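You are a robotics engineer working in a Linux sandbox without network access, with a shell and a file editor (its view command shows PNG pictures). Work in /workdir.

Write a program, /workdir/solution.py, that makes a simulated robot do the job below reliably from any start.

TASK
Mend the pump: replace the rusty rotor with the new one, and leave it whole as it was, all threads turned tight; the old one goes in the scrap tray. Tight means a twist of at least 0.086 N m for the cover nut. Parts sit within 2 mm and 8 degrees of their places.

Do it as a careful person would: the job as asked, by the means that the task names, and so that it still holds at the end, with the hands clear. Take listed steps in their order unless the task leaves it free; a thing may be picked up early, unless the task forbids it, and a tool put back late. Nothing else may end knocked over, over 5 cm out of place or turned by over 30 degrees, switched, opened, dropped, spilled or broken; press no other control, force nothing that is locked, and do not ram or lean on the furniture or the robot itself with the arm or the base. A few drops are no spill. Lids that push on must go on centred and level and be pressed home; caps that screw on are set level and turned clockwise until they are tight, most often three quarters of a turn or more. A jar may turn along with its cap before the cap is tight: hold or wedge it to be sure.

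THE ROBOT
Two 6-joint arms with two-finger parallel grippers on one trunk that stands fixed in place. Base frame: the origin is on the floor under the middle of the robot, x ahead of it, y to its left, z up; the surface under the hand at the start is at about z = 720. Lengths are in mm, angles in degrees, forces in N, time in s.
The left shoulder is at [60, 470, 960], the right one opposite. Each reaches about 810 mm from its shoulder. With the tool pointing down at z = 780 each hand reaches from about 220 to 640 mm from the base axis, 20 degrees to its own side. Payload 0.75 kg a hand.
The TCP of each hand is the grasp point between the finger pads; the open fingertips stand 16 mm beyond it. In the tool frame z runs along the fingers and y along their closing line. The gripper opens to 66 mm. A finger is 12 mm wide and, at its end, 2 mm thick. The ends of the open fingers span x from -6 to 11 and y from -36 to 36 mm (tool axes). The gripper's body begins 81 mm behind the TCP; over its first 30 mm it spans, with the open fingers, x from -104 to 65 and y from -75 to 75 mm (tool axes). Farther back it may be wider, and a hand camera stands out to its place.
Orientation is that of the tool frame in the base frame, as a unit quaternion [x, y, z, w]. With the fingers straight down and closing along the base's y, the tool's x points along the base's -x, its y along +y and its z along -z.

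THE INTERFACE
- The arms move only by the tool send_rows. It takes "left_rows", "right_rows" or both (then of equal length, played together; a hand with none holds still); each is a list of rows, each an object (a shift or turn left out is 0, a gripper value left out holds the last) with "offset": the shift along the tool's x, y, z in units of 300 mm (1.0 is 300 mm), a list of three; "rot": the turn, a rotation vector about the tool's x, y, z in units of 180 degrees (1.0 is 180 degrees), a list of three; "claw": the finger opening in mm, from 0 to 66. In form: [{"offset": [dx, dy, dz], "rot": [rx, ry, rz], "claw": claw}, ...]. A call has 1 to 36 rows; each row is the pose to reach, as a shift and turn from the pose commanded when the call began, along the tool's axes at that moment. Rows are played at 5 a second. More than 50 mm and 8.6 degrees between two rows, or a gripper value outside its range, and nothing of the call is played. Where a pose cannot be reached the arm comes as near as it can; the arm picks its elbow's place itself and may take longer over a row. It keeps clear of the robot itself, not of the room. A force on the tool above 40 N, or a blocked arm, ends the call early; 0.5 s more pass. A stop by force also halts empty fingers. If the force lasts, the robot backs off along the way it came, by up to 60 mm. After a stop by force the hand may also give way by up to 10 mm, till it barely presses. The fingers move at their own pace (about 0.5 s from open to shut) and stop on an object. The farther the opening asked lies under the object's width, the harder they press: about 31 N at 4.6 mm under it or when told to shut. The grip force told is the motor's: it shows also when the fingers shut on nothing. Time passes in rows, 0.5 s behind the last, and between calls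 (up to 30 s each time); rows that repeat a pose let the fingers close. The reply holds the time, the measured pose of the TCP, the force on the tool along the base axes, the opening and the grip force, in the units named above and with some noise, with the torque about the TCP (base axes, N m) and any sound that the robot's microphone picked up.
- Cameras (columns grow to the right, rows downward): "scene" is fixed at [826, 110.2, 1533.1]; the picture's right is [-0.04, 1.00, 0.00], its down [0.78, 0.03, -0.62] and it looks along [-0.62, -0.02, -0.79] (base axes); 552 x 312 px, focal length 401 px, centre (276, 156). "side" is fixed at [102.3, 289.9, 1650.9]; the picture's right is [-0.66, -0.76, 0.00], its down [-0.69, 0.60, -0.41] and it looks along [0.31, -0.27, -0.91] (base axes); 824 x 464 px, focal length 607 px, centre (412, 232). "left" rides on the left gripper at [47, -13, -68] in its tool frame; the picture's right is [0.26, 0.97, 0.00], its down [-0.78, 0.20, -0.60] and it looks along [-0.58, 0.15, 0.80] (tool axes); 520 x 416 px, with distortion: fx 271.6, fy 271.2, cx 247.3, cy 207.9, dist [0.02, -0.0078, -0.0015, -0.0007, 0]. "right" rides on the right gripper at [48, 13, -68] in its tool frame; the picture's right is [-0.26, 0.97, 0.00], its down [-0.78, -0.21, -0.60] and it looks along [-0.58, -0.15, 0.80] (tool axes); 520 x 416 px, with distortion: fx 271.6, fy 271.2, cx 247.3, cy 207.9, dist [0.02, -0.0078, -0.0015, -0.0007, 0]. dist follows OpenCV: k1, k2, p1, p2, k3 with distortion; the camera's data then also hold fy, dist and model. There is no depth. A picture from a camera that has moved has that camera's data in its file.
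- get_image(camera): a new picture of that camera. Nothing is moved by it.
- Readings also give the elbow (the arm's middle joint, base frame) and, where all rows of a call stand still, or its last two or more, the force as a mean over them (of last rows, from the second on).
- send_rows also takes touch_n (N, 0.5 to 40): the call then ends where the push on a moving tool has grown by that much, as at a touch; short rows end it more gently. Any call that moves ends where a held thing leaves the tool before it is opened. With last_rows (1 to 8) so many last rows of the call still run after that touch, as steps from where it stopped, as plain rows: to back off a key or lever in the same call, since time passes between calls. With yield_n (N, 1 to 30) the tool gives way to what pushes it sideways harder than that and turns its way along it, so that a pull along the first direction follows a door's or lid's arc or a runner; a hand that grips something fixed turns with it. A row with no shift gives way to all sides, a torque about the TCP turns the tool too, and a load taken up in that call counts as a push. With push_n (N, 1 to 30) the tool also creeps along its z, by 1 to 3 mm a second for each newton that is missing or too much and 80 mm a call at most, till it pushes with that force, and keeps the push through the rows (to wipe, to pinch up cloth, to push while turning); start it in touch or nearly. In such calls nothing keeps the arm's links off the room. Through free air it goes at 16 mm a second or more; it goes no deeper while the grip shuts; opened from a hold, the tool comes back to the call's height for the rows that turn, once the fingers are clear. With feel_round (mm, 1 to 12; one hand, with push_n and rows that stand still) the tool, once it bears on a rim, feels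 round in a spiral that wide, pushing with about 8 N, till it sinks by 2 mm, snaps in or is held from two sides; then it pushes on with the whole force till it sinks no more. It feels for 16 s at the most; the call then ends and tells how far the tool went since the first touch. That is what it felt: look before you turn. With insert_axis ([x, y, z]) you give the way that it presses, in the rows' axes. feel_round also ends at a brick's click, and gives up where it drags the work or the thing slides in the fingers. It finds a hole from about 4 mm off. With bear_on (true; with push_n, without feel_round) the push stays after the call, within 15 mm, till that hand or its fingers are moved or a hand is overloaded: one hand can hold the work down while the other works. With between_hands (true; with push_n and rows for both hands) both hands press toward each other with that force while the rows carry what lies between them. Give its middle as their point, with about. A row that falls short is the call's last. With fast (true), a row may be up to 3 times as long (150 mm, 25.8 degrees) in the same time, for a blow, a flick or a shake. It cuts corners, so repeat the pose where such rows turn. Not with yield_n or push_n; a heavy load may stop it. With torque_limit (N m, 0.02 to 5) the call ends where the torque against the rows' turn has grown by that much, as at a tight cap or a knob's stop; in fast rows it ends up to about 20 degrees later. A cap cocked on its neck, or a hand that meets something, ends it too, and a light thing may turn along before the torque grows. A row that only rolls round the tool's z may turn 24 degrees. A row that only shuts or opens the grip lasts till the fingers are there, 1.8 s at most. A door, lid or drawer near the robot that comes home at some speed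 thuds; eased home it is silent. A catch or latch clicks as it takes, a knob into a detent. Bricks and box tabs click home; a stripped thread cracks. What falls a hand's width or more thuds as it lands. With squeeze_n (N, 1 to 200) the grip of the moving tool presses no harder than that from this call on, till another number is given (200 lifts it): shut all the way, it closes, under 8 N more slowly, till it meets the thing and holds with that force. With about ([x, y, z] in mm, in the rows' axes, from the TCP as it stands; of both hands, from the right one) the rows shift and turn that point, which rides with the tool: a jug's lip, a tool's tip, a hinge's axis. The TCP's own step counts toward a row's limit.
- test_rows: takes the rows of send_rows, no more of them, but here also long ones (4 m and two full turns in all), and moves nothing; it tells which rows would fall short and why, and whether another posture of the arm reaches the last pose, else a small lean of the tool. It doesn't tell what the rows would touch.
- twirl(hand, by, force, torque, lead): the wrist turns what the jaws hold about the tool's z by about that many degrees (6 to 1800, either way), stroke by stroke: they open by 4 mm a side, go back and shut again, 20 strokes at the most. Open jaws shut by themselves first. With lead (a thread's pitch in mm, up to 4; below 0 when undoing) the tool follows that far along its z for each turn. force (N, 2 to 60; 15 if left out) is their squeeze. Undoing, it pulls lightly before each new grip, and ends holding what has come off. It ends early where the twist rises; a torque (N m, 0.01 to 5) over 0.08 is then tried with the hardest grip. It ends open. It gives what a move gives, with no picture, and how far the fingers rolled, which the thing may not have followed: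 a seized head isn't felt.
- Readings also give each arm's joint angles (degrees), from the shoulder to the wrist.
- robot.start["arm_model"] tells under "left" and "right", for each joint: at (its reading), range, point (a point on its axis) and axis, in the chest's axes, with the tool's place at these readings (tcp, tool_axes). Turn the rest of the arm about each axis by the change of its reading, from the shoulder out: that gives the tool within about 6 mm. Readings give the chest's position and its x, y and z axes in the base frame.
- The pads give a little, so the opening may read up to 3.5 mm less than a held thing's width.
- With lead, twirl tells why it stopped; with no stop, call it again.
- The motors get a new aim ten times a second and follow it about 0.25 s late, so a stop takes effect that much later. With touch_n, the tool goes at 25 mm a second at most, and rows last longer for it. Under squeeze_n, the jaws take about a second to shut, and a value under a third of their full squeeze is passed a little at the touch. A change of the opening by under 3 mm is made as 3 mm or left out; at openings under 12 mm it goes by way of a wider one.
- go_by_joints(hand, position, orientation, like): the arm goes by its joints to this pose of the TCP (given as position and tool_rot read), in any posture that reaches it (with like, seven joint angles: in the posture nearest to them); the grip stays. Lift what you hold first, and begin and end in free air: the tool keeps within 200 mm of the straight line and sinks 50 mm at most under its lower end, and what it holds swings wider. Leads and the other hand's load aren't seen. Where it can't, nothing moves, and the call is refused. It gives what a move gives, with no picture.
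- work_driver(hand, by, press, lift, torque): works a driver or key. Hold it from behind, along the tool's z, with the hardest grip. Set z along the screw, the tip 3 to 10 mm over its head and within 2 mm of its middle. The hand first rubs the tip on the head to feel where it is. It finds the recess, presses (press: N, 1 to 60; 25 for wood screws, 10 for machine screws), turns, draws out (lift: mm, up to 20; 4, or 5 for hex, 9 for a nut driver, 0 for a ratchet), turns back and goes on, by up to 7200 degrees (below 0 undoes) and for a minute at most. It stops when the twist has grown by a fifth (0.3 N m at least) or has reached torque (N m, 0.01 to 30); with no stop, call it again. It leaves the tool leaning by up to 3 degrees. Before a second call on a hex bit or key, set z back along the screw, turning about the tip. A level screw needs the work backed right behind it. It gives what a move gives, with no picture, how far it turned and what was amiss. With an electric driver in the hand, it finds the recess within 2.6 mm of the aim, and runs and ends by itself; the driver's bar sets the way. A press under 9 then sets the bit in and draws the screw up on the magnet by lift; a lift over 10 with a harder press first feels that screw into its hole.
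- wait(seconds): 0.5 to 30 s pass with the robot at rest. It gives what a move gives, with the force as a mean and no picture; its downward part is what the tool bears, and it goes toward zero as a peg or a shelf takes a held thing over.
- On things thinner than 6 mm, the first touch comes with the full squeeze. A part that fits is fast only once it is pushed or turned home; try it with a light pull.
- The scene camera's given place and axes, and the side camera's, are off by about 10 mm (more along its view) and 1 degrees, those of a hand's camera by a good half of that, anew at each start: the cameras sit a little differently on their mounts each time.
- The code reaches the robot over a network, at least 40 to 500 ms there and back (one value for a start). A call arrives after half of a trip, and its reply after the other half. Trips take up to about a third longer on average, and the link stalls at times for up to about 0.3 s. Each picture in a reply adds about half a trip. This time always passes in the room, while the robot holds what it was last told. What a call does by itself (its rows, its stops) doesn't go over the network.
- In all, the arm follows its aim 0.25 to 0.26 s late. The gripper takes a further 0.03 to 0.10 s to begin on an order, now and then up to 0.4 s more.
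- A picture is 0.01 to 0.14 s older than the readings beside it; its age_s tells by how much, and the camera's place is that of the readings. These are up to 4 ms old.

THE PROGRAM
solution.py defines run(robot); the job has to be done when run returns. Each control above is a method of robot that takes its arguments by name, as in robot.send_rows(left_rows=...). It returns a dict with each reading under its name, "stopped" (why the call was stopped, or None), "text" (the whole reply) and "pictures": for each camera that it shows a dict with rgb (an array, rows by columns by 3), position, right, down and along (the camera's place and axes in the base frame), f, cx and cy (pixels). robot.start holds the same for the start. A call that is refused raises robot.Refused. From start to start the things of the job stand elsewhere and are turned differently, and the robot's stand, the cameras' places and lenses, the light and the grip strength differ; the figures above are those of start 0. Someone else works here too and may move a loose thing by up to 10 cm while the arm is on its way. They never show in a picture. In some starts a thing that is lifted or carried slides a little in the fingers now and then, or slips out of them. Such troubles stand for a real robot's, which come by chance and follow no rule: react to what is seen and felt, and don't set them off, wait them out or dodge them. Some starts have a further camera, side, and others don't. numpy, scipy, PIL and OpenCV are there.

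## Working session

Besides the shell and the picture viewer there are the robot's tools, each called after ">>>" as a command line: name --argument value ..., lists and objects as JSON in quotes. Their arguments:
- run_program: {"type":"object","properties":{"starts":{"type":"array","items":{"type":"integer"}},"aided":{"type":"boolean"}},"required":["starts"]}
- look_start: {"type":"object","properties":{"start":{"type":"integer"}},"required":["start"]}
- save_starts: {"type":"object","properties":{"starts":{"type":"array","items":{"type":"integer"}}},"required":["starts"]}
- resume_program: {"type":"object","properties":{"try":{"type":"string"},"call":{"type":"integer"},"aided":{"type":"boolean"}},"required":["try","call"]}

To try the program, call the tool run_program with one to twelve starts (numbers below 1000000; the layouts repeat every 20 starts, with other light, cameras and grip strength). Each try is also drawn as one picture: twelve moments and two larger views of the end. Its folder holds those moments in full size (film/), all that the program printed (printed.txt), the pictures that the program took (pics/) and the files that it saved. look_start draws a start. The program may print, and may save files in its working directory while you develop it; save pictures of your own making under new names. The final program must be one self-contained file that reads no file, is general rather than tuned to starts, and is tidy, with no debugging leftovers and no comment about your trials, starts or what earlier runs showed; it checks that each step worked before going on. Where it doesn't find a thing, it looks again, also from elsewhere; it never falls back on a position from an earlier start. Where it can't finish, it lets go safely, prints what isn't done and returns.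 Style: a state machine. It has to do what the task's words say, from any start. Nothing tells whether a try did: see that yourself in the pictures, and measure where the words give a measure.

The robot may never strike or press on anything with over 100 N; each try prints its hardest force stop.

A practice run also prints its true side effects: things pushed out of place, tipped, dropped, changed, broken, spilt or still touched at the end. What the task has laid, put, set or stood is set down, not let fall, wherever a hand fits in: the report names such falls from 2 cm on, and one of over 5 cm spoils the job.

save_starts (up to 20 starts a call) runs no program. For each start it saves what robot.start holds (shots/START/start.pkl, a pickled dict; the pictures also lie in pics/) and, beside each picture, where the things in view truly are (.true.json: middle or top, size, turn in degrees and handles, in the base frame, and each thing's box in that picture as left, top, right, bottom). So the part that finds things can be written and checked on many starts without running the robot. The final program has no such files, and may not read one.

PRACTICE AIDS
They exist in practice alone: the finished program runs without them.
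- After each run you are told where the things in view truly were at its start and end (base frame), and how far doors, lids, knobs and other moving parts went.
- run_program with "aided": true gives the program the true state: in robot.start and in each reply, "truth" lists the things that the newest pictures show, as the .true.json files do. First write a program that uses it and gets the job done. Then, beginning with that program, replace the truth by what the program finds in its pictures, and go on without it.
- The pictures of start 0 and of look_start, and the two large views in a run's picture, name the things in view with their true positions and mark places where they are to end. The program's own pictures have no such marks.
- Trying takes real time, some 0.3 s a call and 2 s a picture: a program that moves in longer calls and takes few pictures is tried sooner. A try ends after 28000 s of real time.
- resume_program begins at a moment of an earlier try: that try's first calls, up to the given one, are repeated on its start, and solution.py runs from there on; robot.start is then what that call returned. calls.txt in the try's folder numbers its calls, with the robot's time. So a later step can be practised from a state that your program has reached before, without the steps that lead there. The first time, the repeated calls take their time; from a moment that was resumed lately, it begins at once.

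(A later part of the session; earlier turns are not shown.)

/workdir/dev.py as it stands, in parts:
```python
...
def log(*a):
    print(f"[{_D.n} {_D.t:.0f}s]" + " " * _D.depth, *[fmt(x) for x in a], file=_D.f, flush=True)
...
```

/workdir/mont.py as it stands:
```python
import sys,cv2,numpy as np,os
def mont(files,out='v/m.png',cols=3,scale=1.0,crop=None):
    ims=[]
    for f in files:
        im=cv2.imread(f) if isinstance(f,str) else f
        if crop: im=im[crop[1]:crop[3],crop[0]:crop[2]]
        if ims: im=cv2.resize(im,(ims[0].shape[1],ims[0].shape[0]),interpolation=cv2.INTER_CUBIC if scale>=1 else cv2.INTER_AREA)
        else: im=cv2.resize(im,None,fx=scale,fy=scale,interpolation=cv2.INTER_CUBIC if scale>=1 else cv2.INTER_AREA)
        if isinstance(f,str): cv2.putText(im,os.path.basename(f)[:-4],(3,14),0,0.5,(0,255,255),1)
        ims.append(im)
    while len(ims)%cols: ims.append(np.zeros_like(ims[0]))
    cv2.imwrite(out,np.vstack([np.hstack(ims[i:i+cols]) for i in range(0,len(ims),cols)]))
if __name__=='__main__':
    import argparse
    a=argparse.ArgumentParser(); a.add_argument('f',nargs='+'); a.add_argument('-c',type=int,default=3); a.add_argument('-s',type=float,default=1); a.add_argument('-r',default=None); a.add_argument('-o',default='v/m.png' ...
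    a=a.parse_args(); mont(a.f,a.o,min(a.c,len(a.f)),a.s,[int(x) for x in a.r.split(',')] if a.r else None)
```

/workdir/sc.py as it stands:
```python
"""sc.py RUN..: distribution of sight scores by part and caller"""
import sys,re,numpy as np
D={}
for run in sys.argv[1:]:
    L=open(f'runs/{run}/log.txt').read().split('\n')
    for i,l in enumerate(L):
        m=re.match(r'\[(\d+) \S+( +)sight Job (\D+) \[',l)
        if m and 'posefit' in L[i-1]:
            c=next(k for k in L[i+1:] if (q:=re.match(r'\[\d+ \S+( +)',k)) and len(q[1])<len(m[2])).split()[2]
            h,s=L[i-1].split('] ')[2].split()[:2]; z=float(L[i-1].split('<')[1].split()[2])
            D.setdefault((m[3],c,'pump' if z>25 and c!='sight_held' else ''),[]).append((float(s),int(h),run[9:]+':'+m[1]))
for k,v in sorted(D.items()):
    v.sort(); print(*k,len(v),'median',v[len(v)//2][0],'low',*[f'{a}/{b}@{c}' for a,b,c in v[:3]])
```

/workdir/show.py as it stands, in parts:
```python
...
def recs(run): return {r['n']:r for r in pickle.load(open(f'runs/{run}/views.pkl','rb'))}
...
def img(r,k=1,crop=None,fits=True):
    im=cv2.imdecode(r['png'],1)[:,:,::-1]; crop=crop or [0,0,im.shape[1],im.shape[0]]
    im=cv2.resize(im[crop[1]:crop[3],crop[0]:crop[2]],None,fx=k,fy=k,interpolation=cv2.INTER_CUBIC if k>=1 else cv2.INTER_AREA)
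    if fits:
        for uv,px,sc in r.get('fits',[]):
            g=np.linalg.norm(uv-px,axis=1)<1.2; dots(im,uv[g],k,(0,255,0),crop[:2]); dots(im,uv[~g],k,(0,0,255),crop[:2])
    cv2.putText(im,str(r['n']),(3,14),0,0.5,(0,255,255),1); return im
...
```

```bash
cd /workdir; python3 - <<'E'
from show import *
A=recs('017_start31'); B=recs('017_start26'); C=recs('017_start22')
import re
n22=int([l for l in open('runs/017_start22/log.txt') if 'STATE put_cover_on' in l][0][1:].split()[0]); n31=int([l for l in open('runs/017_start31/log.txt') if 'STATE put_cover_on' in l][0][1:].split()[0])
mont([img(A[n],2,[170,90,330,240]) for n in (525,544)]+[img(B[257],1.6,[150,30,350,218]),img(B[261],1.6,[150,60,350,248]),img(C[n22],1.6,[150,20,350,208]),img(A[n31],1.6,[150,20,350,208])],cols=3)
E
grep -E "posefit|TRUTH|insert|wiggle" runs/017_start31/log.txt | awk '{n=substr($1,2)+0} n>=500&&n<=580' | sed -E 's/ +/ /g' | cut -c1-130
```

```text
[501 814s] TRUTH cover nut [ 4. -123. 25.] y28.0 t0
[501 814s] posefit [view501] 69 0.70 <4.5 -123.6 19.2 yaw 89 lean 0.1 -0.1> [ 0.34 -0.11 -0.03 -0. -0.37 -0.37]
[505 821s] TRUTH cover nut [ -2. -46. 98.] y160.0 t0
[505 821s] posefit [view505] 58 0.59 <-2.7 -46.9 92.1 yaw -140 lean 0.9 0.3> [-0.1 0.04 0.07 -0.01 -0.61 -0.19]
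[507 824s] TRUTH cover nut [ 0. -44. 88.] y160.0 t1
[507 824s] posefit [view507] 60 0.61 <-0.9 -45.5 81.4 yaw -140 lean -0.2 -0.4> [-0.08 -0.05 0.21 -0.07 0.62 -0.2 ]
[519 838s] insert Job right <0.0 -48.1 69.5 yaw -140 lean 0.0 0.0> 4.50 2.20 0 -> None
[525 850s] TRUTH cover nut [ 0. -48. 75.] y-151.0 t0
[525 850s] posefit [view525] 75 0.36 <0.1 -48.2 67.2 yaw -90 lean 0.0 -0.0> [ 0.15 -0.11 -0.3 0. 0. -0.36]
[532 858s] TRUTH cover nut [ 0. -48. 75.] y-149.0 t0
[532 858s] posefit [view532] 71 0.33 <0.5 -48.4 67.3 yaw -91 lean 0.0 -0.0> [ 0.51 -0.27 -0.12 0. 0. -1.41]
[544 877s] TRUTH cover nut [ 0. -48. 74.] y-91.0 t0
[544 877s] posefit [view544] 64 0.30 <0.2 -48.2 66.1 yaw -31 lean 0.0 -0.0> [ 0.2 -0.11 -0.46 0. 0.01 0.33]
[555 896s] TRUTH cover nut [ 0. -48. 73.] y-31.0 t0
[555 896s] posefit [view555] 85 0.40 <-0.1 -48.5 66.4 yaw 28 lean -0.0 -0.0> [-0.08 -0.4 0.56 0.01 -0. -1.14]
[562 910s] TRUTH cover nut [ 0. -48. 72.] y29.0 t0
[562 910s] posefit [view562] 84 0.39 <-0.1 -48.4 65.6 yaw 87 lean -0.0 -0.0> [-0.1 -0.35 0.58 0.01 -0. -1.08]
[572 928s] TRUTH cover nut [ 0. -48. 71.] y89.0 t0
[572 928s] posefit [view572] 96 0.44 <-0.0 -48.6 64.9 yaw 148 lean 0.0 -0.0> [-0.03 -0.46 0.44 0.02 0. -0.69]
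```

View /workdir/v/m.png

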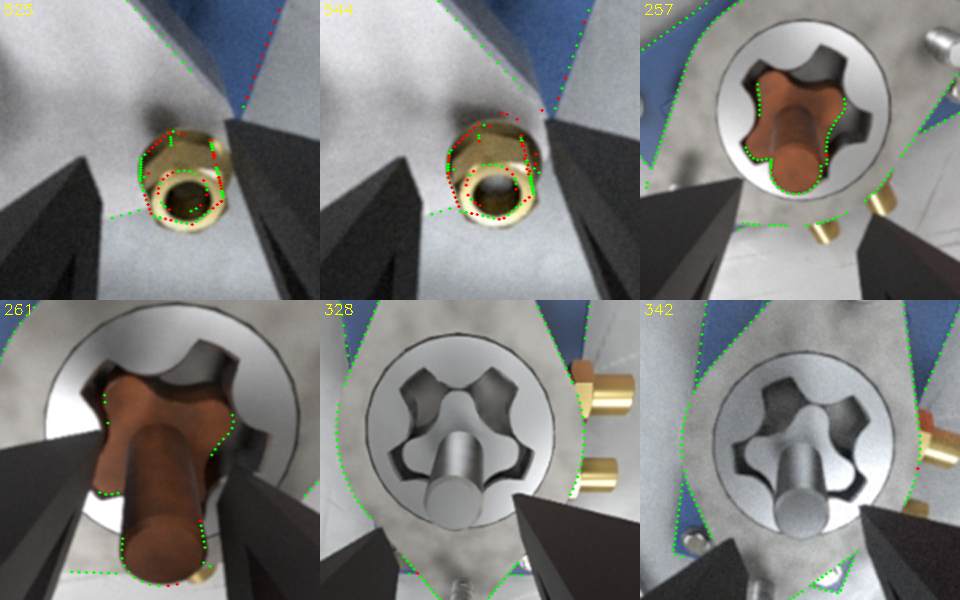

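```bash
cd /workdir && ls && wc -l src/*.py && cat src/a_geom.py src/b_vision.py
```

```text
aid.py
bak
build.py
data.py
dev.py
ed.py
exp1.py
exp2.py
exp3.py
exp4.py
kin.py
lg.sh
mont.py
pics
runs
sc.py
shots
show.py
sol.py
solution.py
src
start0
t1.py
t2.py
t20.py
t21.py
t22.py
t23.py
t24.py
t25.py
t26.py
t27.py
t28.py
t29.py
t3.py
t30.py
t31.py
t32.py
t4.py
t5.py
t6.py
t7.py
t8.py
tt.py
util.py
v
vis.py
  114 src/a_geom.py
  366 src/b_vision.py
  283 src/c_arm.py
  126 src/d_plan.py
  361 src/e_job.py
 1250 total
"""Replace the rusty rotor of the oil pump with the new one.

Lengths are in mm and angles in degrees. Unless said otherwise, places are given in the bench
frame: its origin is on the table under the pump's shaft, y runs through the two studs, z is up.
A pose is a 4 x 4 matrix.
"""
import copy

import cv2
import numpy as np
from scipy.spatial.transform import Rotation

# ---------------------------------------------------------------- geometry

UP = np.array([0.0, 0.0, 1.0])
DOWN = np.diag([-1.0, 1.0, -1.0])


class Trouble(Exception):
    """A step didn't work."""


def unit(v):
    return v / np.maximum(np.linalg.norm(v, axis=-1, keepdims=True), 1e-9)


def norm(v):
    return float(np.linalg.norm(v))


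def turn(vector):
    """The rotation matrix of a rotation vector."""
    return cv2.Rodrigues(np.radians(np.array(vector, float)))[0]


def turn_vector(matrix):
    return Rotation.from_matrix(matrix).as_rotvec(degrees=True)


def turn_y(angle):
    return turn([0, angle, 0])


def turn_z(angle):
    return turn([0, 0, angle])


def turn_onto(a, b):
    """The shortest rotation that takes direction a to direction b."""
    axis = np.cross(a, b)
    return turn(unit(axis) * np.degrees(np.arctan2(norm(axis), a @ b)))


def wrap(angle, period=360.0):
    return (angle + period / 2) % period - period / 2


def pose(place=(0, 0, 0), rotation=np.eye(3)):
    result = np.eye(4)
    result[:3, :3], result[:3, 3] = rotation, place
    return result


def inverse(a):
    return pose(-a[:3, :3].T @ a[:3, 3], a[:3, :3].T)


def apply(a, points):
    return np.asarray(points, float) @ a[:3, :3].T + a[:3, 3]


def nudged(a, change):
    """The pose shifted by change[:3] and turned about its own origin by change[3:]."""
    return pose(a[:3, 3] + change[:3], turn(change[3:6]) @ a[:3, :3])


def difference(a, b):
    """The change that nudges b into a."""
    return np.r_[a[:3, 3] - b[:3, 3], turn_vector(a[:3, :3] @ b[:3, :3].T)]


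def raised(a, height):
    return pose([0, 0, height]) @ a


def heading(v):
    return float(np.degrees(np.arctan2(v[1], v[0])))


def yaw_of(a):
    return heading(a[:3, 0])


def tilt_of(a):
    return float(np.degrees(np.arccos(np.clip(a[2, 2], -1, 1))))


def circle(radius, centre=(0, 0), corners=32):
    angles = np.arange(corners) * 2 * np.pi / corners
    return np.c_[np.cos(angles), np.sin(angles)] * radius + centre


def rectangle(half_x, half_y, centre=(0, 0)):
    return np.array([(-1, -1), (1, -1), (1, 1), (-1, 1)]) * [float(half_x), half_y] + centre


def hull(points):
    return points[cv2.convexHull(points.astype(np.float32), returnPoints=False)[:, 0]]


def grid(xs, ys, zs):
    return np.stack(np.meshgrid(xs, ys, zs, indexing="ij"), -1).reshape(-1, 3).astype(float)


# ---------------------------------------------------------------- pictures and edge fitting

class View:
    """A picture with its lens, its camera's pose and the colour maps that edges are sought in."""

    def __init__(self, picture):
        self.focal = np.array([picture["f"], picture.get("fy", picture["f"])])
        self.centre = np.array([picture["cx"], picture["cy"]])
        self.dist = np.array(picture.get("dist", np.zeros(5)), float)
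        u, _, v = np.linalg.svd(np.array([picture["right"], picture["down"], picture["along"]]).T)
        self.camera = pose(picture["position"], u @ v)
        image = cv2.GaussianBlur(picture["rgb"].astype(np.float32), (0, 0), 0.7)
        self.size = np.array(image.shape[1::-1])
        high, low = image.max(2), image.min(2)
        grey = (high - low < 0.2 * high) & (low > 80) & (high < 245)
        if grey.sum() > 500:
            image *= 170 / np.median(image[grey], 0)
        red, green, blue = cv2.split(image)
        light = (red + green + blue) / 3
        self.maps = {"light": light, "dark": -light, "any": light, "value": image.max(2),
                     "blue": np.maximum(blue - red, 0), "red": np.maximum(red - green, 0),
                     "brass": np.maximum(green - blue, 0), "free": np.ones_like(light),
                     "rust": np.maximum(np.minimum(red - green, 4 * (green - blue)), 0)}

    def project(self, points, camera=None):
        camera = self.camera if camera is None else camera
        local = (points - camera[:3, 3]) @ camera[:3, :3]
        depth = np.maximum(local[..., 2], 1)
        x, y = local[..., 0] / depth, local[..., 1] / depth
        r = np.minimum(x * x + y * y, 2.5)
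        k1, k2, p1, p2, k3 = self.dist
        gain = 1 + r * (k1 + r * (k2 + r * k3)) + 2 * np.clip(p1 * y + p2 * x, -0.01, 0.01)
        return np.stack([x * gain + p2 * r, y * gain + p1 * r], -1) * self.focal + self.centre

    def sample(self, image, pixels):
        """Values of a map, given by name or as an array, at pixels; 0 outside the picture."""
        image = self.maps[image] if isinstance(image, str) else image
        flat = np.clip(pixels, -9, 9000).reshape(-1, 2).astype(np.float32)
        block = np.pad(flat, ((0, 1024 - len(flat) % 1024), (0, 0))).reshape(-1, 1024, 2)
        values = cv2.remap(image, block, None, cv2.INTER_LINEAR)
        return values.ravel()[:len(flat)].reshape(pixels.shape[:-1])

    def shows(self, pixels):
        within = np.all((pixels > 3) & (pixels < self.size - 4), axis=-1)
        return within & (self.sample("free", pixels) > 0.99)

    def share(self, colour, least, full):
        """A map from 0 to 1 of how clearly each pixel has a colour."""
        ratio = self.maps[colour] / (self.maps["light"] + 10)
        return np.clip((ratio - least) / (full - least), 0, 1)

    def plainness(self):
        """A map that is 1 where the picture is an even grey, like the table."""
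        smooth = cv2.medianBlur(np.clip(self.maps["light"], 0, 255).astype(np.uint8), 7).astype(np.float32)
        slope = cv2.morphologyEx(smooth, cv2.MORPH_GRADIENT, np.ones((5, 5)))
        tint = cv2.blur(self.maps["value"] - self.maps["light"], (3, 3))
        return ((np.maximum(slope, tint) < 0.11 * (smooth + 20)) & (smooth > 75)).astype(np.float32)

    def grain(self, colour):
        """Two maps of the way that edges run near each pixel: the cosine and sine of twice its angle."""
        if (colour, "grain") not in self.maps:
            x, y = (cv2.Sobel(self.maps[colour], cv2.CV_32F, k, 1 - k) / 8 for k in (1, 0))
            field = (x + 1j * y) ** 2 / (x * x + y * y + 16) * self.maps["free"]
            self.maps[colour, "grain"] = [cv2.GaussianBlur(np.float32(part), (0, 0), 1.2)
                                          for part in (field.real, field.imag)]
        return self.maps[colour, "grain"]

    def blank(self, corners, margin=4, camera=None):
        """Leave the convex thing with these corners out of all searches."""
        outline = cv2.convexHull(np.clip(self.project(corners, camera), -9000, 9000).astype(np.int32))
        cv2.fillConvexPoly(self.maps["free"], outline, 0)
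        cv2.polylines(self.maps["free"], [outline], True, 0, 2 * margin + 1)

    def find_edges(self, camera, colour, points, outward, along, reach):
        """Seek the edge across the outline at each point: whether found, where, and its normal."""
        pixels = self.project(points, camera)
        tangent = unit(self.project(points + 0.1 * along, camera) - pixels)
        normal = np.c_[tangent[:, 1], -tangent[:, 0]]
        away = self.project(points + 0.1 * outward, camera) - pixels
        normal *= np.where((away * normal).sum(1) < 0, -1, 1)[:, None]
        steps = np.arange(-reach - 1, reach + 1.01, 0.5)
        line = pixels[:, None] + steps[None, :, None] * normal[:, None]
        profile = sum(self.sample(colour, line + k * tangent[:, None]) for k in (-1, 0, 1)) / 3
        drop = (profile[:, :-4] - profile[:, 4:]) * self.shows(line[:, 2:-2])
        drop, steps = np.abs(drop) if colour == "any" else drop, steps[2:-2]
        best = np.argmax(drop * np.exp(-0.5 * (steps / reach) ** 2), 1)
        inner = np.clip(best, 1, len(steps) - 2)
        before, peak, after = (drop[np.arange(len(points)), inner + k] for k in (-1, 0, 1))
        fraction = 0.5 * (before - after) / np.minimum(before - 2 * peak + after, -1e-6)
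        offset = steps[inner] + 0.5 * np.clip(fraction, -1, 1)
        found = (best == inner) & (peak > (6 if colour == "any" else 9)) & (before > 0) & (after > 0)
        return found, pixels + offset[:, None] * normal, normal


class Solid:
    """A prism, or a tapered one, between two counter-clockwise polygons.

    colour names the map in which its edges show; without one it only hides other solids.
    edges tells which of them are used: its "outline", the "rim" of its top, or "all" sharp ones.
    """

    def __init__(self, polygon, low, high, colour=None, edges="outline", step=2.0, upper=None):
        self.colour, self.edges = colour, edges
        count = len(polygon)
        foot = np.c_[polygon, np.full(count, float(low))]
        top = np.c_[polygon if upper is None else upper, np.full(count, float(high))]
        self.corners = np.r_[foot, top]
        self.normals = np.r_[unit(np.cross(np.roll(foot, -1, 0) - foot, top - foot)), [-UP, UP]]
        self.offsets = (self.normals * np.r_[foot, foot[:1], top[:1]]).sum(1)
        points, along, faces = [], [], []
        for ring, cap in ((foot, count), (top, count + 1)):
            sides = np.roll(ring, -1, 0) - ring
            run = np.r_[0, np.cumsum(np.linalg.norm(sides, axis=1))]
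            marks = np.arange(step / 2, run[-1], step)
            side = np.searchsorted(run, marks) - 1
            points.append(ring[side] + unit(sides[side]) * (marks - run[side])[:, None])
            along.append(unit(sides[side]))
            faces.append(np.c_[side, np.full(len(side), cap)])
        for share in np.arange(step / 2, high - low, step) / (high - low):
            points.append(foot + share * (top - foot))
            along.append(unit(top - foot))
            faces.append(np.c_[np.arange(count), np.roll(np.arange(count), 1)])
        self.points, self.along, self.faces = map(np.concatenate, (points, along, faces))

    def at(self, place, plain=False):
        """A copy that stands at a pose; a plain one only hides others."""
        moved = copy.copy(self)
        moved.colour = None if plain else self.colour
        moved.corners, moved.points = apply(place, self.corners), apply(place, self.points)
        moved.normals, moved.along = self.normals @ place[:3, :3].T, self.along @ place[:3, :3].T
        moved.offsets = self.offsets + moved.normals @ place[:3, 3]
        return moved

    def outline(self, eye):
        front = (self.normals @ eye > self.offsets)[self.faces]
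        normals = self.normals[self.faces]
        if self.edges == "rim":
            chosen = (self.faces[:, 1] == len(self.normals) - 1) & front[:, 1]
            return self.points[chosen], normals[chosen, 0], self.along[chosen]
        chosen = front[:, 0] != front[:, 1]
        if self.edges == "all":
            chosen |= front.all(1) & ((normals[:, 0] * normals[:, 1]).sum(1) < 0.6)
        return self.points[chosen], unit(normals[chosen].sum(1)), self.along[chosen]

    def hides(self, points, eye, margin=1.0):
        gap = points @ self.normals.T - self.offsets
        gap[:, :-2] -= np.minimum(margin, gap.max(1) - 0.2)[:, None]
        rate = (eye - points) @ self.normals.T
        crossing = -gap / np.where(np.abs(rate) < 1e-9, 1e-9, rate)
        enter = np.where(rate < 0, crossing, 0).max(1)
        return enter < np.where(rate >= 0, crossing, 1).min(1) - 1e-6


def visible_edges(view, solids, camera, framed=True):
    """Yield colour, points, outward and along directions of each outline that the view shows."""
    eye = camera[:3, 3]
    for solid in solids:
        if solid.colour:
            points, outward, along = solid.outline(eye)
            seen = view.shows(view.project(points, camera)) if framed else np.ones(len(points), bool)
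            for other in solids:
                if other is not solid:
                    seen &= ~other.hides(points, eye)
            if seen.any():
                yield solid.colour, points[seen], outward[seen], along[seen]


class Fit:
    """Fits parameters so that the outlines of solids lie on the edges in pictures.

    Each shot is a view, solids, and a function that gives the camera's pose in the solids' frame
    from the parameters. The result is values with their covariance; hits counts the outline points
    that lie on an edge, and score is their share of the visible ones.
    """

    def __init__(self, shots, prior, covariance, reaches, guess=None):
        self.values = np.array(prior if guess is None else guess, float)
        self.covariance, self.hits, self.score = covariance, 0, 0.0
        belief = np.linalg.inv(covariance)
        for reach in reaches:
            self.matches, expected = self._match(shots, reach)
            if not self.matches:
                return
            scale = max(reach / 5, 0.4)
            for _ in range(3):
                errors = self._errors(self.values)
                slopes = np.array([(self._errors(self.values + step) - errors) * 1e3
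                                   for step in np.eye(len(prior)) * 1e-3]).T
                weighted = slopes.T / (9 * (scale ** 2 + errors ** 2))
                self.covariance = np.linalg.inv(weighted @ slopes + belief)
                self.values -= self.covariance @ (weighted @ errors + belief @ (self.values - prior))
        self.hits = int((np.abs(self._errors(self.values)) < 1.0).sum())
        self.score = self.hits / expected

    def _match(self, shots, reach):
        matches, expected = [], 0
        for view, solids, camera_of in shots:
            camera, pieces = camera_of(self.values), []
            for colour, points, outward, along in visible_edges(view, solids, camera):
                found, pixels, normal = view.find_edges(camera, colour, points, outward, along, reach)
                expected += len(points)
                if found.any():
                    pieces.append((points[found], pixels[found], normal[found]))
            if pieces:
                matches.append((view, camera_of, *map(np.concatenate, zip(*pieces))))
        return matches, expected

    def _errors(self, values):
        return np.concatenate([((view.project(points, camera_of(values)) - pixels) * normal).sum(1)
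                               for view, camera_of, points, pixels, normal in self.matches])


def spread(*deviations):
    return np.diag(np.square(np.hstack(deviations).astype(float)))


def fit_pose(views, solids, place, doubt, reaches=(6, 4, 2, 2), axes=np.eye(3)):
    """Refine a thing's pose; doubt is how far it may be shifted and turned, along the given axes."""
    def moved(change):
        return nudged(place, np.r_[axes @ change[:3], axes @ change[3:]])

    shots = [(view, solids, lambda change, view=view: inverse(moved(change)) @ view.camera) for view in views]
    fit = Fit(shots, np.zeros(6), spread(doubt), reaches)
    fit.pose = moved(fit.values)
    return fit


def likeness(view, solids, rotation, places):
    """How well the view's edges run along the outline of a thing, at each of some nearby places."""
    camera = inverse(pose(places.mean(0), rotation)) @ view.camera
    outlines = list(visible_edges(view, solids, camera, framed=False))
    stride = sum(len(points) for _, points, _, _ in outlines) // 50 + 1
    scores = []
    for colour, points, _, along in outlines:
        points, along = points[::stride], along[::stride]
        way = (unit(view.project(points + along, camera) - view.project(points, camera)) @ [1j, -1]) ** 2
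        pixels = view.project(np.float32(places[:, None] + points @ rotation.T))
        cosine, sine = (view.sample(field, pixels) for field in view.grain(colour))
        scores.append(cosine * way.real + sine * way.imag)
    return np.hstack(scores).mean(1)


def likely_poses(views, solids, rests, places, count=12):
    """The poses in which a thing looks likeliest, of the given rests shifted to the given places."""
    tiles = np.unique(places[:, :2] // 60, axis=0, return_inverse=True)[1].ravel()
    found = []
    for tile in range(tiles.max() + 1):
        near = places[tiles == tile]
        shown = [(view, view.shows(view.project(near))) for view in views]
        shown = sorted((pair for pair in shown if pair[1].mean() > 0.3),
                       key=lambda pair: norm(pair[0].camera[:3, 3] - near[0]) / pair[1].mean())[:4]
        for rest in rests if shown else ():
            scores = sum(likeness(view, solids, rest[:3, :3], near + rest[:3, 3]) for view, _ in shown)
            scores = scores / (1 + sum(seen for _, seen in shown))
            found.append((scores.max(), pose(near[scores.argmax()]) @ rest))
    return [place for _, place in sorted(found, key=lambda pair: -pair[0])[:count]]


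# ---------------------------------------------------------------- shapes of the things

STUD_Y = 48.1
STUD_TOP = 74.0
BODY_TOP = 54.0
COVER_TOP = 62.0
ROTOR_FOOT = 30.0
ECCENTRICITY = 3.2
FINGER_END = 15.6


def rotor_outline():
    """The four lobes: a trochoid, shrunk by the radius of the ring's teeth and some play."""
    angles = np.arange(64) * np.pi / 32
    tooth, normal = (26.2 * np.exp(1j * angles) + k * ECCENTRICITY * np.exp(5j * angles) for k in (1, 5))
    points = tooth - 11.5 * normal / np.abs(normal)
    return np.c_[points.real, points.imag]


def ring_outline():
    """The hollow of the ring: a circle with five round teeth, one of them on +y."""
    angles = np.radians(wrap(np.arange(180) * 2.0 - 90, 72))
    tooth = 26.2 * np.cos(angles) - np.sqrt(np.maximum(10.7 ** 2 - (26.2 * np.sin(angles)) ** 2, 0))
    return circle(1, corners=180) * np.where(np.abs(angles) < 0.42, np.minimum(tooth, 22), 22)[:, None]


def hole(outline, height, step=1.5):
    return Solid(outline, height, height + 0.05, "any", "rim", step)


STUDS = [(0, -STUD_Y), (0, STUD_Y)]
LOZENGE = hull(np.vstack([circle(36.9, corners=72)] + [circle(10.9, stud) for stud in STUDS]))
LOBES = rotor_outline()
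HOUSING = [Solid(rectangle(41.75, 71.7), 0, 9.4, "blue", step=3), Solid(rectangle(36, 24, (26, 0)), 10, 36),
           Solid(LOZENGE, 30, BODY_TOP, "any", "rim"), *(Solid(circle(4, stud), BODY_TOP, STUD_TOP) for stud in STUDS)]
POCKET = [hole(circle(7.1), 40)]
RING = [hole(ring_outline(), 0)]
COVER = [Solid(LOZENGE, 0, 8, "any", "rim"), Solid(circle(13.8), 8, 24), hole(circle(7.8), 24),
         *(hole(circle(4.5, stud), 8) for stud in STUDS)]
NUT = [Solid(circle(8.5), 0, 1.5, "brass", step=1), Solid(circle(7.5, corners=6), 2.2, 10.4, "brass", step=1),
       Solid(circle(7.5, corners=6), 2.2, 10.4, "any", "all", 1), hole(circle(4.2), 11, 1)]


def rotor(colour, edges):
    cores = [hull(LOBES[np.abs(LOBES[:, k]) < 4.5]) for k in (0, 1)] + [circle(15, corners=4)]
    return [Solid(circle(6.5), 0, 10, colour), Solid(LOBES, 10, 24, colour, edges, 1.5),
            Solid(circle(6.5), 24, 61.6, colour, edges, 1.5), *(Solid(core, 10, 24) for core in cores)]


def fingers(opening, length=22.0, colour=None):
    """The tapered ends of the two fingers, in the tool frame."""
    def section(side, back):
        x0, x1 = -2.1 - 0.348 * back, 7.81 + 0.198 * back
        y0, y1 = opening / 2 - 0.05 + 0.092 * back, opening / 2 + 1.67 + 0.432 * back
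        return rectangle((x1 - x0) / 2, (y1 - y0) / 2, ((x0 + x1) / 2, side * (y0 + y1) / 2))

    solids = [Solid(section(side, length), FINGER_END - length, FINGER_END, colour, step=0.8,
                    upper=section(side, 0)) for side in (-1, 1)]
    for solid in solids:
        real = solid.points[:, 2] > FINGER_END - length + 0.1
        solid.points, solid.along, solid.faces = solid.points[real], solid.along[real], solid.faces[real]
    return solids


def finger_bulk(opening):
    """The corners of four convex pieces that hold all of the fingers, in the tool frame."""
    sections = ((45, (-18, 16.7), (4, 21)), (55, (-30, 21.5), (8, 38)), (72, (-36, 21), (6, 60)))
    root = np.array([(x, opening / 2 + y, FINGER_END - back) for back, xs, ys in sections for x in xs for y in ys])
    return [finger.corners for finger in fingers(opening, 55)] + [root, root * [1, -1, 1]]


def pump_likeness(view, places):
    """How much of the pump's blue plate and light top the view shows at each pose."""
    floor = grid(np.arange(-57, 58, 7.6), np.arange(-87, 88, 7.9), [9])
    blue = view.share("blue", 0.15, 0.45)
    eye = apply(inverse(places[len(places) // 2]), view.camera[:3, 3])
    plate = (np.abs(floor[:, 0]) < 42) & (np.abs(floor[:, 1]) < 72) & ~HOUSING[2].hides(floor, eye)
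    points = floor @ places[:, :3, :3].transpose(0, 2, 1) + places[:, None, :3, 3]
    return view.sample(blue, view.project(points)) @ np.where(plate, 1.0, -1.0) / max(plate.sum(), 1)


def shifted_poses(places, rotation=np.eye(3)):
    result = np.tile(pose(rotation=rotation), (len(places), 1, 1))
    result[:, :3, 3] = places
    return result


def find_pump(views, table_height):
    """The pump's rough pose in the frame of the views' cameras, or None."""
    places = grid(np.arange(180, 680, 3), np.arange(-450, 450, 3), [table_height])
    rust = 0
    for view in views:
        brown = view.share("red", 0.25, 0.5) * view.share("brass", 0.05, 0.15)
        spot = cv2.GaussianBlur(brown, (0, 0), 2) - cv2.GaussianBlur(brown, (0, 0), 8)
        rust = np.maximum(rust, view.sample(spot, view.project(places + 87 * UP)))
    best, best_score = None, 0.4
    for _ in range(8):
        centre = places[rust.argmax()]
        rust[np.linalg.norm(places - centre, axis=1) < 25] = 0
        near = centre + grid(np.arange(-24, 25, 6), np.arange(-24, 25, 6), [0])
        for yaw in range(-90, 90, 10):
            tried = shifted_poses(near, turn_z(yaw))
            scores = sum(np.maximum(pump_likeness(view, tried), 0) for view in views)
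            if scores.max() > best_score:
                best, best_score = tried[scores.argmax()], scores.max()
    return best
```

```bash
cd /workdir && cat src/c_arm.py
```

```text
# ---------------------------------------------------------------- an arm with its hand camera

UPPER_ARM = np.array([59.55, 0.0, 300.0])
FOREARM = 300.0
HAND = 199.7
JOINT_LOW = np.array([-170, -100, 22, -170, -100, -172])
JOINT_HIGH = np.array([170, 69, 175, 170, 124, 172])
BEARING = np.array([0, 1, 0.5, 0, 0, 0])


class Arm:
    """Moves one hand in the bench frame, though its joints are soft, sticky and misread.

    The calibration holds six joint offsets, a shift of the arm's foot, and the shift and turn of
    the camera on its mount. Every sight of the pump or the fingers refines it.
    """

    def __init__(self, robot, name, bench):
        self.robot, self.name = robot, name
        self.sign = -1 if name == "left" else 1
        start = robot.start
        self.shoulder = np.add(start["arm_model"][name]["point"][1], np.round(start["chest position"]))
        self.base = inverse(bench)
        self.calibration = np.zeros(15)
        self.doubt = spread([4, 0.7, 1, 3, 3, 4], [30, 30, 10], [8] * 3, [0.7] * 3)
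        self._read(start)
        self.command = self._forward(self.joints)
        self.command_known = False
        self.held, self.grip = None, None
        self.mount = inverse(self.command) @ View(start["pictures"][name]).camera

    # Kinematics and readings

    def _forward(self, joints):
        axes = turn_z(self.sign * joints[0]) @ turn_y(joints[1])
        place = self.shoulder + axes @ UPPER_ARM
        axes = axes @ turn_y(joints[2])
        place = place + axes[:, 2] * FOREARM
        axes = axes @ turn_z(self.sign * joints[3]) @ turn_y(joints[4]) @ turn_z(self.sign * joints[5])
        return pose(place + axes[:, 2] * HAND, axes)

    def _backward(self, tool):
        wrist = tool[:3, 3] - HAND * tool[:3, 2] - self.shoulder
        upper, crank = norm(UPPER_ARM), np.arctan2(UPPER_ARM[0], UPPER_ARM[2])
        bend = np.arccos(np.clip((wrist @ wrist - upper ** 2 - FOREARM ** 2) / (2 * upper * FOREARM), -1, 1))
        lean = (np.arctan2(norm(wrist[:2]), wrist[2])
                - np.arctan2(FOREARM * np.sin(bend), upper + FOREARM * np.cos(bend)))
        rest = (turn_z(heading(wrist)) @ turn_y(np.degrees(lean + bend))).T @ tool[:3, :3]
        return np.array([self.sign * heading(wrist), np.degrees(lean - crank), np.degrees(bend + crank),
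                         self.sign * heading(rest[:, 2]), tilt_of(rest),
                         self.sign * heading([-rest[2, 0], rest[2, 1]])])

    def _slopes(self, joints):
        here = self._forward(joints)
        return np.array([difference(self._forward(joints + step), here) for step in np.eye(6) * 1e-3]).T * 1e3

    def _read(self, reply):
        """Take in a reply; the tool's pose sharpens the coarsely rounded joint angles."""
        self.reply = {key: value for key, value in reply.items() if key != "pictures"}
        joints = np.delete(reply[self.name + "_joint angles"], 2)
        tool = pose(reply[self.name + "_position"], Rotation.from_quat(reply[self.name + "_tool_rot"]).as_matrix())
        slopes = self._slopes(joints)
        error = difference(tool, self._forward(joints))
        self.joints = joints + np.linalg.solve(slopes.T @ slopes + 4 * np.eye(6), slopes.T @ error)
        self.opening = reply[self.name + "_width"]

    def _tool(self, calibration):
        return pose(calibration[6:9]) @ self.base @ self._forward(self.joints + calibration[:6])

    def _lens(self, calibration):
        return nudged(self.mount, calibration[9:])

    @property
    def tool(self):
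        """Where the tool truly is."""
        return self._tool(self.calibration)

    def joints_for(self, goal):
        return wrap(self._backward(inverse(pose(self.calibration[6:9]) @ self.base) @ goal) - self.calibration[:6])

    def reaches(self, goal, spare=0.0):
        joints = self.joints_for(goal)
        return bool(np.all((joints > JOINT_LOW + spare) & (joints < JOINT_HIGH - spare * (np.arange(6) == 5))))

    def within_reach(self, goal):
        """The pose drawn toward the shoulder, and off the wrist's stop, as far as needed."""
        inward = unit((apply(self.base, self.shoulder) - goal[:3, 3]) * [1, 1, 0])
        for _ in range(100):
            if self.joints_for(goal)[2] < JOINT_LOW[2] + 8:
                goal = pose(5 * inward) @ goal
        excess = self.joints_for(goal)[5] - np.clip(self.joints_for(goal)[5], JOINT_LOW[5] + 1, JOINT_HIGH[5] - 1)
        return goal @ pose(rotation=turn_z(-self.sign * excess))

    def roll_left(self, way, tool=None):
        """How far the wrist can roll on, counter-clockwise for way 1 and clockwise for -1."""
        return JOINT_HIGH[5] + way * self.sign * (self.joints if tool is None else self.joints_for(tool))[5]

    def upright(self, place, yaw=0.0):
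        """The tool pointing down at a place, turned by yaw from the robot's forward direction."""
        return pose(place, turn_z(yaw + yaw_of(self.base)) @ DOWN)

    # Motion

    def _friction(self, joints):
        """How far each joint sags from its command, and half the band in which it sticks."""
        tool = self._forward(joints)
        sag = 0.00285 * norm((tool[:3, 3] - self.shoulder)[:2])
        return np.array([0, sag, 0.42, 0, 0, 0]), np.array([0.1, 0.42 + sag / 2, 0.33, 0.1, 0.1, 0.15])

    def _play(self, changes, opening=None, **options):
        """Shift and turn the command in its own axes, row by row; tells whether all rows ran."""
        rows = [{"offset": (row[:3] / 300).tolist(), "rot": (row[3:] / 180).tolist()} for row in changes]
        if opening is not None:
            rows[0]["claw"] = float(opening)
        self._read(self.robot.send_rows(**{self.name + "_rows": rows}, **options))
        self.command = self.command @ nudged(pose(), changes[-1])
        if self.reply["stopped"] or "out of reach" in self.reply["text"]:
            self.command, self.command_known = self._forward(self.joints), False
            return False
        return True

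    def _send(self, path, **options):
        """Command the poses of these joint angles in turn."""
        back = inverse(self.command)
        return self._play([difference(back @ self._forward(joints), pose()) for joints in path], **options)

    def _aim(self, joints, course):
        """The command under which the arm, moving on this course, has these joint angles."""
        sag, band = self._friction(joints)
        return joints - sag + band * np.clip(course / 0.15, -1, 1)

    def roll(self, angle, pace=20.0, **options):
        """Turn the wrist alone, counter-clockwise as seen from behind the hand."""
        angles = np.r_[np.linspace(0, angle, int(abs(angle) / pace) + 2)[1:], angle]
        return self._play(np.outer(angles, [0, 0, 0, 0, 0, -1]), **options)

    def anchor(self):
        """In free air, replace a command that a stop has left unknown by a known one."""
        if not self.command_known:
            joints = self._aim(self.joints, 0)
            self.command = self._forward(joints)
            self._read(self.robot.go_by_joints(
                hand=self.name, position=self.command[:3, 3].tolist(), like=np.insert(joints, 2, 0).tolist(),
                orientation=Rotation.from_matrix(self.command[:3, :3]).as_quat().tolist()))
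            self.command_known = not self.reply["stopped"]

    def move(self, goal, pace=20.0, opening=None):
        """Go straight to a pose, to within a few millimetres, by pace mm a row."""
        if not self.reaches(goal):
            raise Trouble(f"the {self.name} hand can't reach that far")
        twist = self.sign * (self.joints[5] - self.joints_for(goal)[5])
        going = abs(twist) < 100 or self.roll(twist - 40 * np.sign(twist))
        start = self.tool
        change = difference(goal, start)
        count = int(max(norm(change[:3]) / pace, norm(change[3:]) / 6)) + 1
        path = np.array([self.joints_for(nudged(start, change * share)) for share in np.linspace(0, 1, count + 1)])
        aims = [self._aim(joints, course * count) for joints, course in zip(path[1:], np.diff(path, axis=0))]
        for first in range(0, count, 35):
            piece = aims[first:first + 35]
            going = going and self._send(piece + piece[-1:], opening=opening)
        if not going:
            raise Trouble(f"the {self.name} hand was stopped on its way")

    def correct(self, goal, press=0.0):
        """One feedback step toward a near pose, stepping over each joint's sticking band.

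        With press, shoulder and elbow don't steer but bear down by that many degrees more.
        """
        weights = np.array([3, 3, 0 if press else 3, 1.5, 1.5, 4])
        slopes = self._slopes(self.joints) * weights[:, None] * (BEARING * press == 0)
        error = difference(self._forward(self.joints_for(goal)), self._forward(self.joints))
        step = np.linalg.solve(slopes.T @ slopes + 2 * np.eye(6), slopes.T @ (error * weights))
        sag, band = self._friction(self.joints)
        command = self._backward(self.command)
        slack = np.maximum(band - np.sign(step) * (command + sag - self.joints), 0)
        command += slack * np.clip(step / [0.04, 0.15, 0.15, 0.15, 0.1, 0.2], -1, 1) ** 3 + press * BEARING
        shares = np.r_[np.linspace(0, 1, int(abs(error[2]) / 2) + 2)[1:], 1]
        if not self._send(command + 0.85 * np.outer(shares, step)):
            raise Trouble(f"the {self.name} hand was stopped")

    def settle(self, goal, across=0.5, height=1.5, tries=10):
        """Correct until the tool rests at the goal; tells whether it does."""
        for attempt in range(tries):
            error, leeway = difference(goal, self.tool), 1 + max(attempt - 3, 0) / 6
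            if max(norm(error[:2]) / across, abs(error[2]) / height, norm(error[3:]) / 1.2) < leeway:
                return True
            self.correct(goal)
        return False

    def lift(self, height, pull, step=7.0):
        """Creep straight up, pulling with at most so many newtons; tells whether the hand got there."""
        start = self.tool
        for _ in range(int(2 * height / step) + 8):
            risen = self.tool[2, 3] - start[2, 3]
            if risen > height or self.reply[self.name + "_contact_force"][2] < -pull:
                break
            self.correct(raised(start, risen + step))
        return risen > height

    def lower(self, goal, step=3.0, across=0.7):
        """Creep straight down to the goal; tells whether something bore the hand before that."""
        stuck = 0
        for _ in range(50):
            error = difference(goal, self.tool)
            if error[2] > -0.7 or stuck >= 3:
                break
            drop = min(step if norm(error[:2]) < across else 1.5, -error[2])
            self.correct(raised(goal, -error[2] - drop), 0.25 * bool(stuck))
            sunk = goal[2, 3] - self.tool[2, 3] - error[2]
            stuck = stuck + 1 if sunk < 0.4 and (stuck or self.pressing() > 0) else 0
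        return stuck >= 3

    def wiggle(self, radius, twist):
        """Circle once with the fingertips, twisting to and fro, under the push that the hand has."""
        command, phases = self._backward(self.command), np.arange(12) * np.pi / 6
        slopes = np.linalg.pinv(self._slopes(self.joints) * (BEARING == 0))
        changes = np.zeros((14, 6))
        changes[:12, :2], changes[:12, 5] = circle(radius, corners=12), twist * np.sin(2 * phases)
        self._send(command + changes @ slopes.T)

    def pressing(self):
        """By how many degrees the shoulder's command bears down beyond its sticking band."""
        return self._backward(self.command)[1] - self._aim(self.joints, 1)[1]

    def relax(self, push=0.0):
        """Centre each joint in its sticking band; a push of 1 or -1 just about sinks or lifts the hand."""
        self._send([self._aim(self.joints, 0) + push * self._friction(self.joints)[1] * (BEARING > 0)])

    def jaws(self, opening):
        self._play(np.zeros((3, 6)), opening)

    # Sight

    def _place_camera(self, view):
        view.tool, view.lens = self.tool, self._lens(self.calibration)
        view.camera = view.tool @ view.lens

    def look(self):
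        view = View(self.robot.get_image(camera=self.name)["pictures"][self.name])
        self._place_camera(view)
        for corners in finger_bulk(self.opening):
            view.blank(corners, 2, view.lens)
        return view

    def sight_fingers(self):
        """Find the camera's place on the hand from the fingers at three openings."""
        shots = []
        for opening in (20, 42, 66):
            self.jaws(opening)
            view = View(self.robot.get_image(camera=self.name)["pictures"][self.name])
            shots.append((view, fingers(self.opening, colour="dark"), self._lens))
        shifts = grid(np.arange(-18, 19, 1.5), np.arange(-18, 19, 1.5), np.arange(-28, 29, 4)) @ self.mount[:3, :3].T
        contrast = 0
        for view, solids, _ in shots:
            dark = cv2.GaussianBlur((view.maps["value"] < 90).astype(np.float32), (0, 0), 2)
            for _, points, outward, _ in visible_edges(view, solids, self.mount):
                for side in (-1, 1):
                    probes = (points + 2 * side * outward)[::4] - shifts[:, None]
                    contrast = contrast - side * view.sample(dark, view.project(probes, self.mount)).sum(1)
        guess = np.r_[self.calibration[:9], shifts[np.argmax(contrast)], 0, 0, 0]
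        fit = Fit(shots, self.calibration, self.doubt, (10, 6, 3, 2), guess)
        if fit.score > 0.6:
            self.calibration, self.doubt = fit.values, fit.covariance
        return fit.score > 0.6

    def sight_pump(self, view, solids, search=0):
        """Refine the calibration on the pump, sought up to search mm from where it should be."""
        shots = [(view, solids, lambda values: self._tool(values) @ self._lens(values))]
        doubt = self.doubt + spread([0, 0.02, 0.03, 0.08, 0.08, 0.1], [0.25] * 3, [0] * 6)
        guess, reaches = self.calibration.copy(), (8, 4, 2, 2)
        if search:
            steps = np.arange(-search, search + 1, 2.5)
            shifts = grid(steps, steps, [0])
            guess[6:9] -= shifts[pump_likeness(view, shifted_poses(shifts)).argmax()]
            reaches = (16, 12, 8, 8, 5, 3, 2, 2)
        fit = Fit(shots, self.calibration, doubt, reaches, guess)
        if fit.score < 0.5 or fit.hits < 50:
            return False
        self.calibration, self.doubt = fit.values, fit.covariance
        self._place_camera(view)
        return True
```

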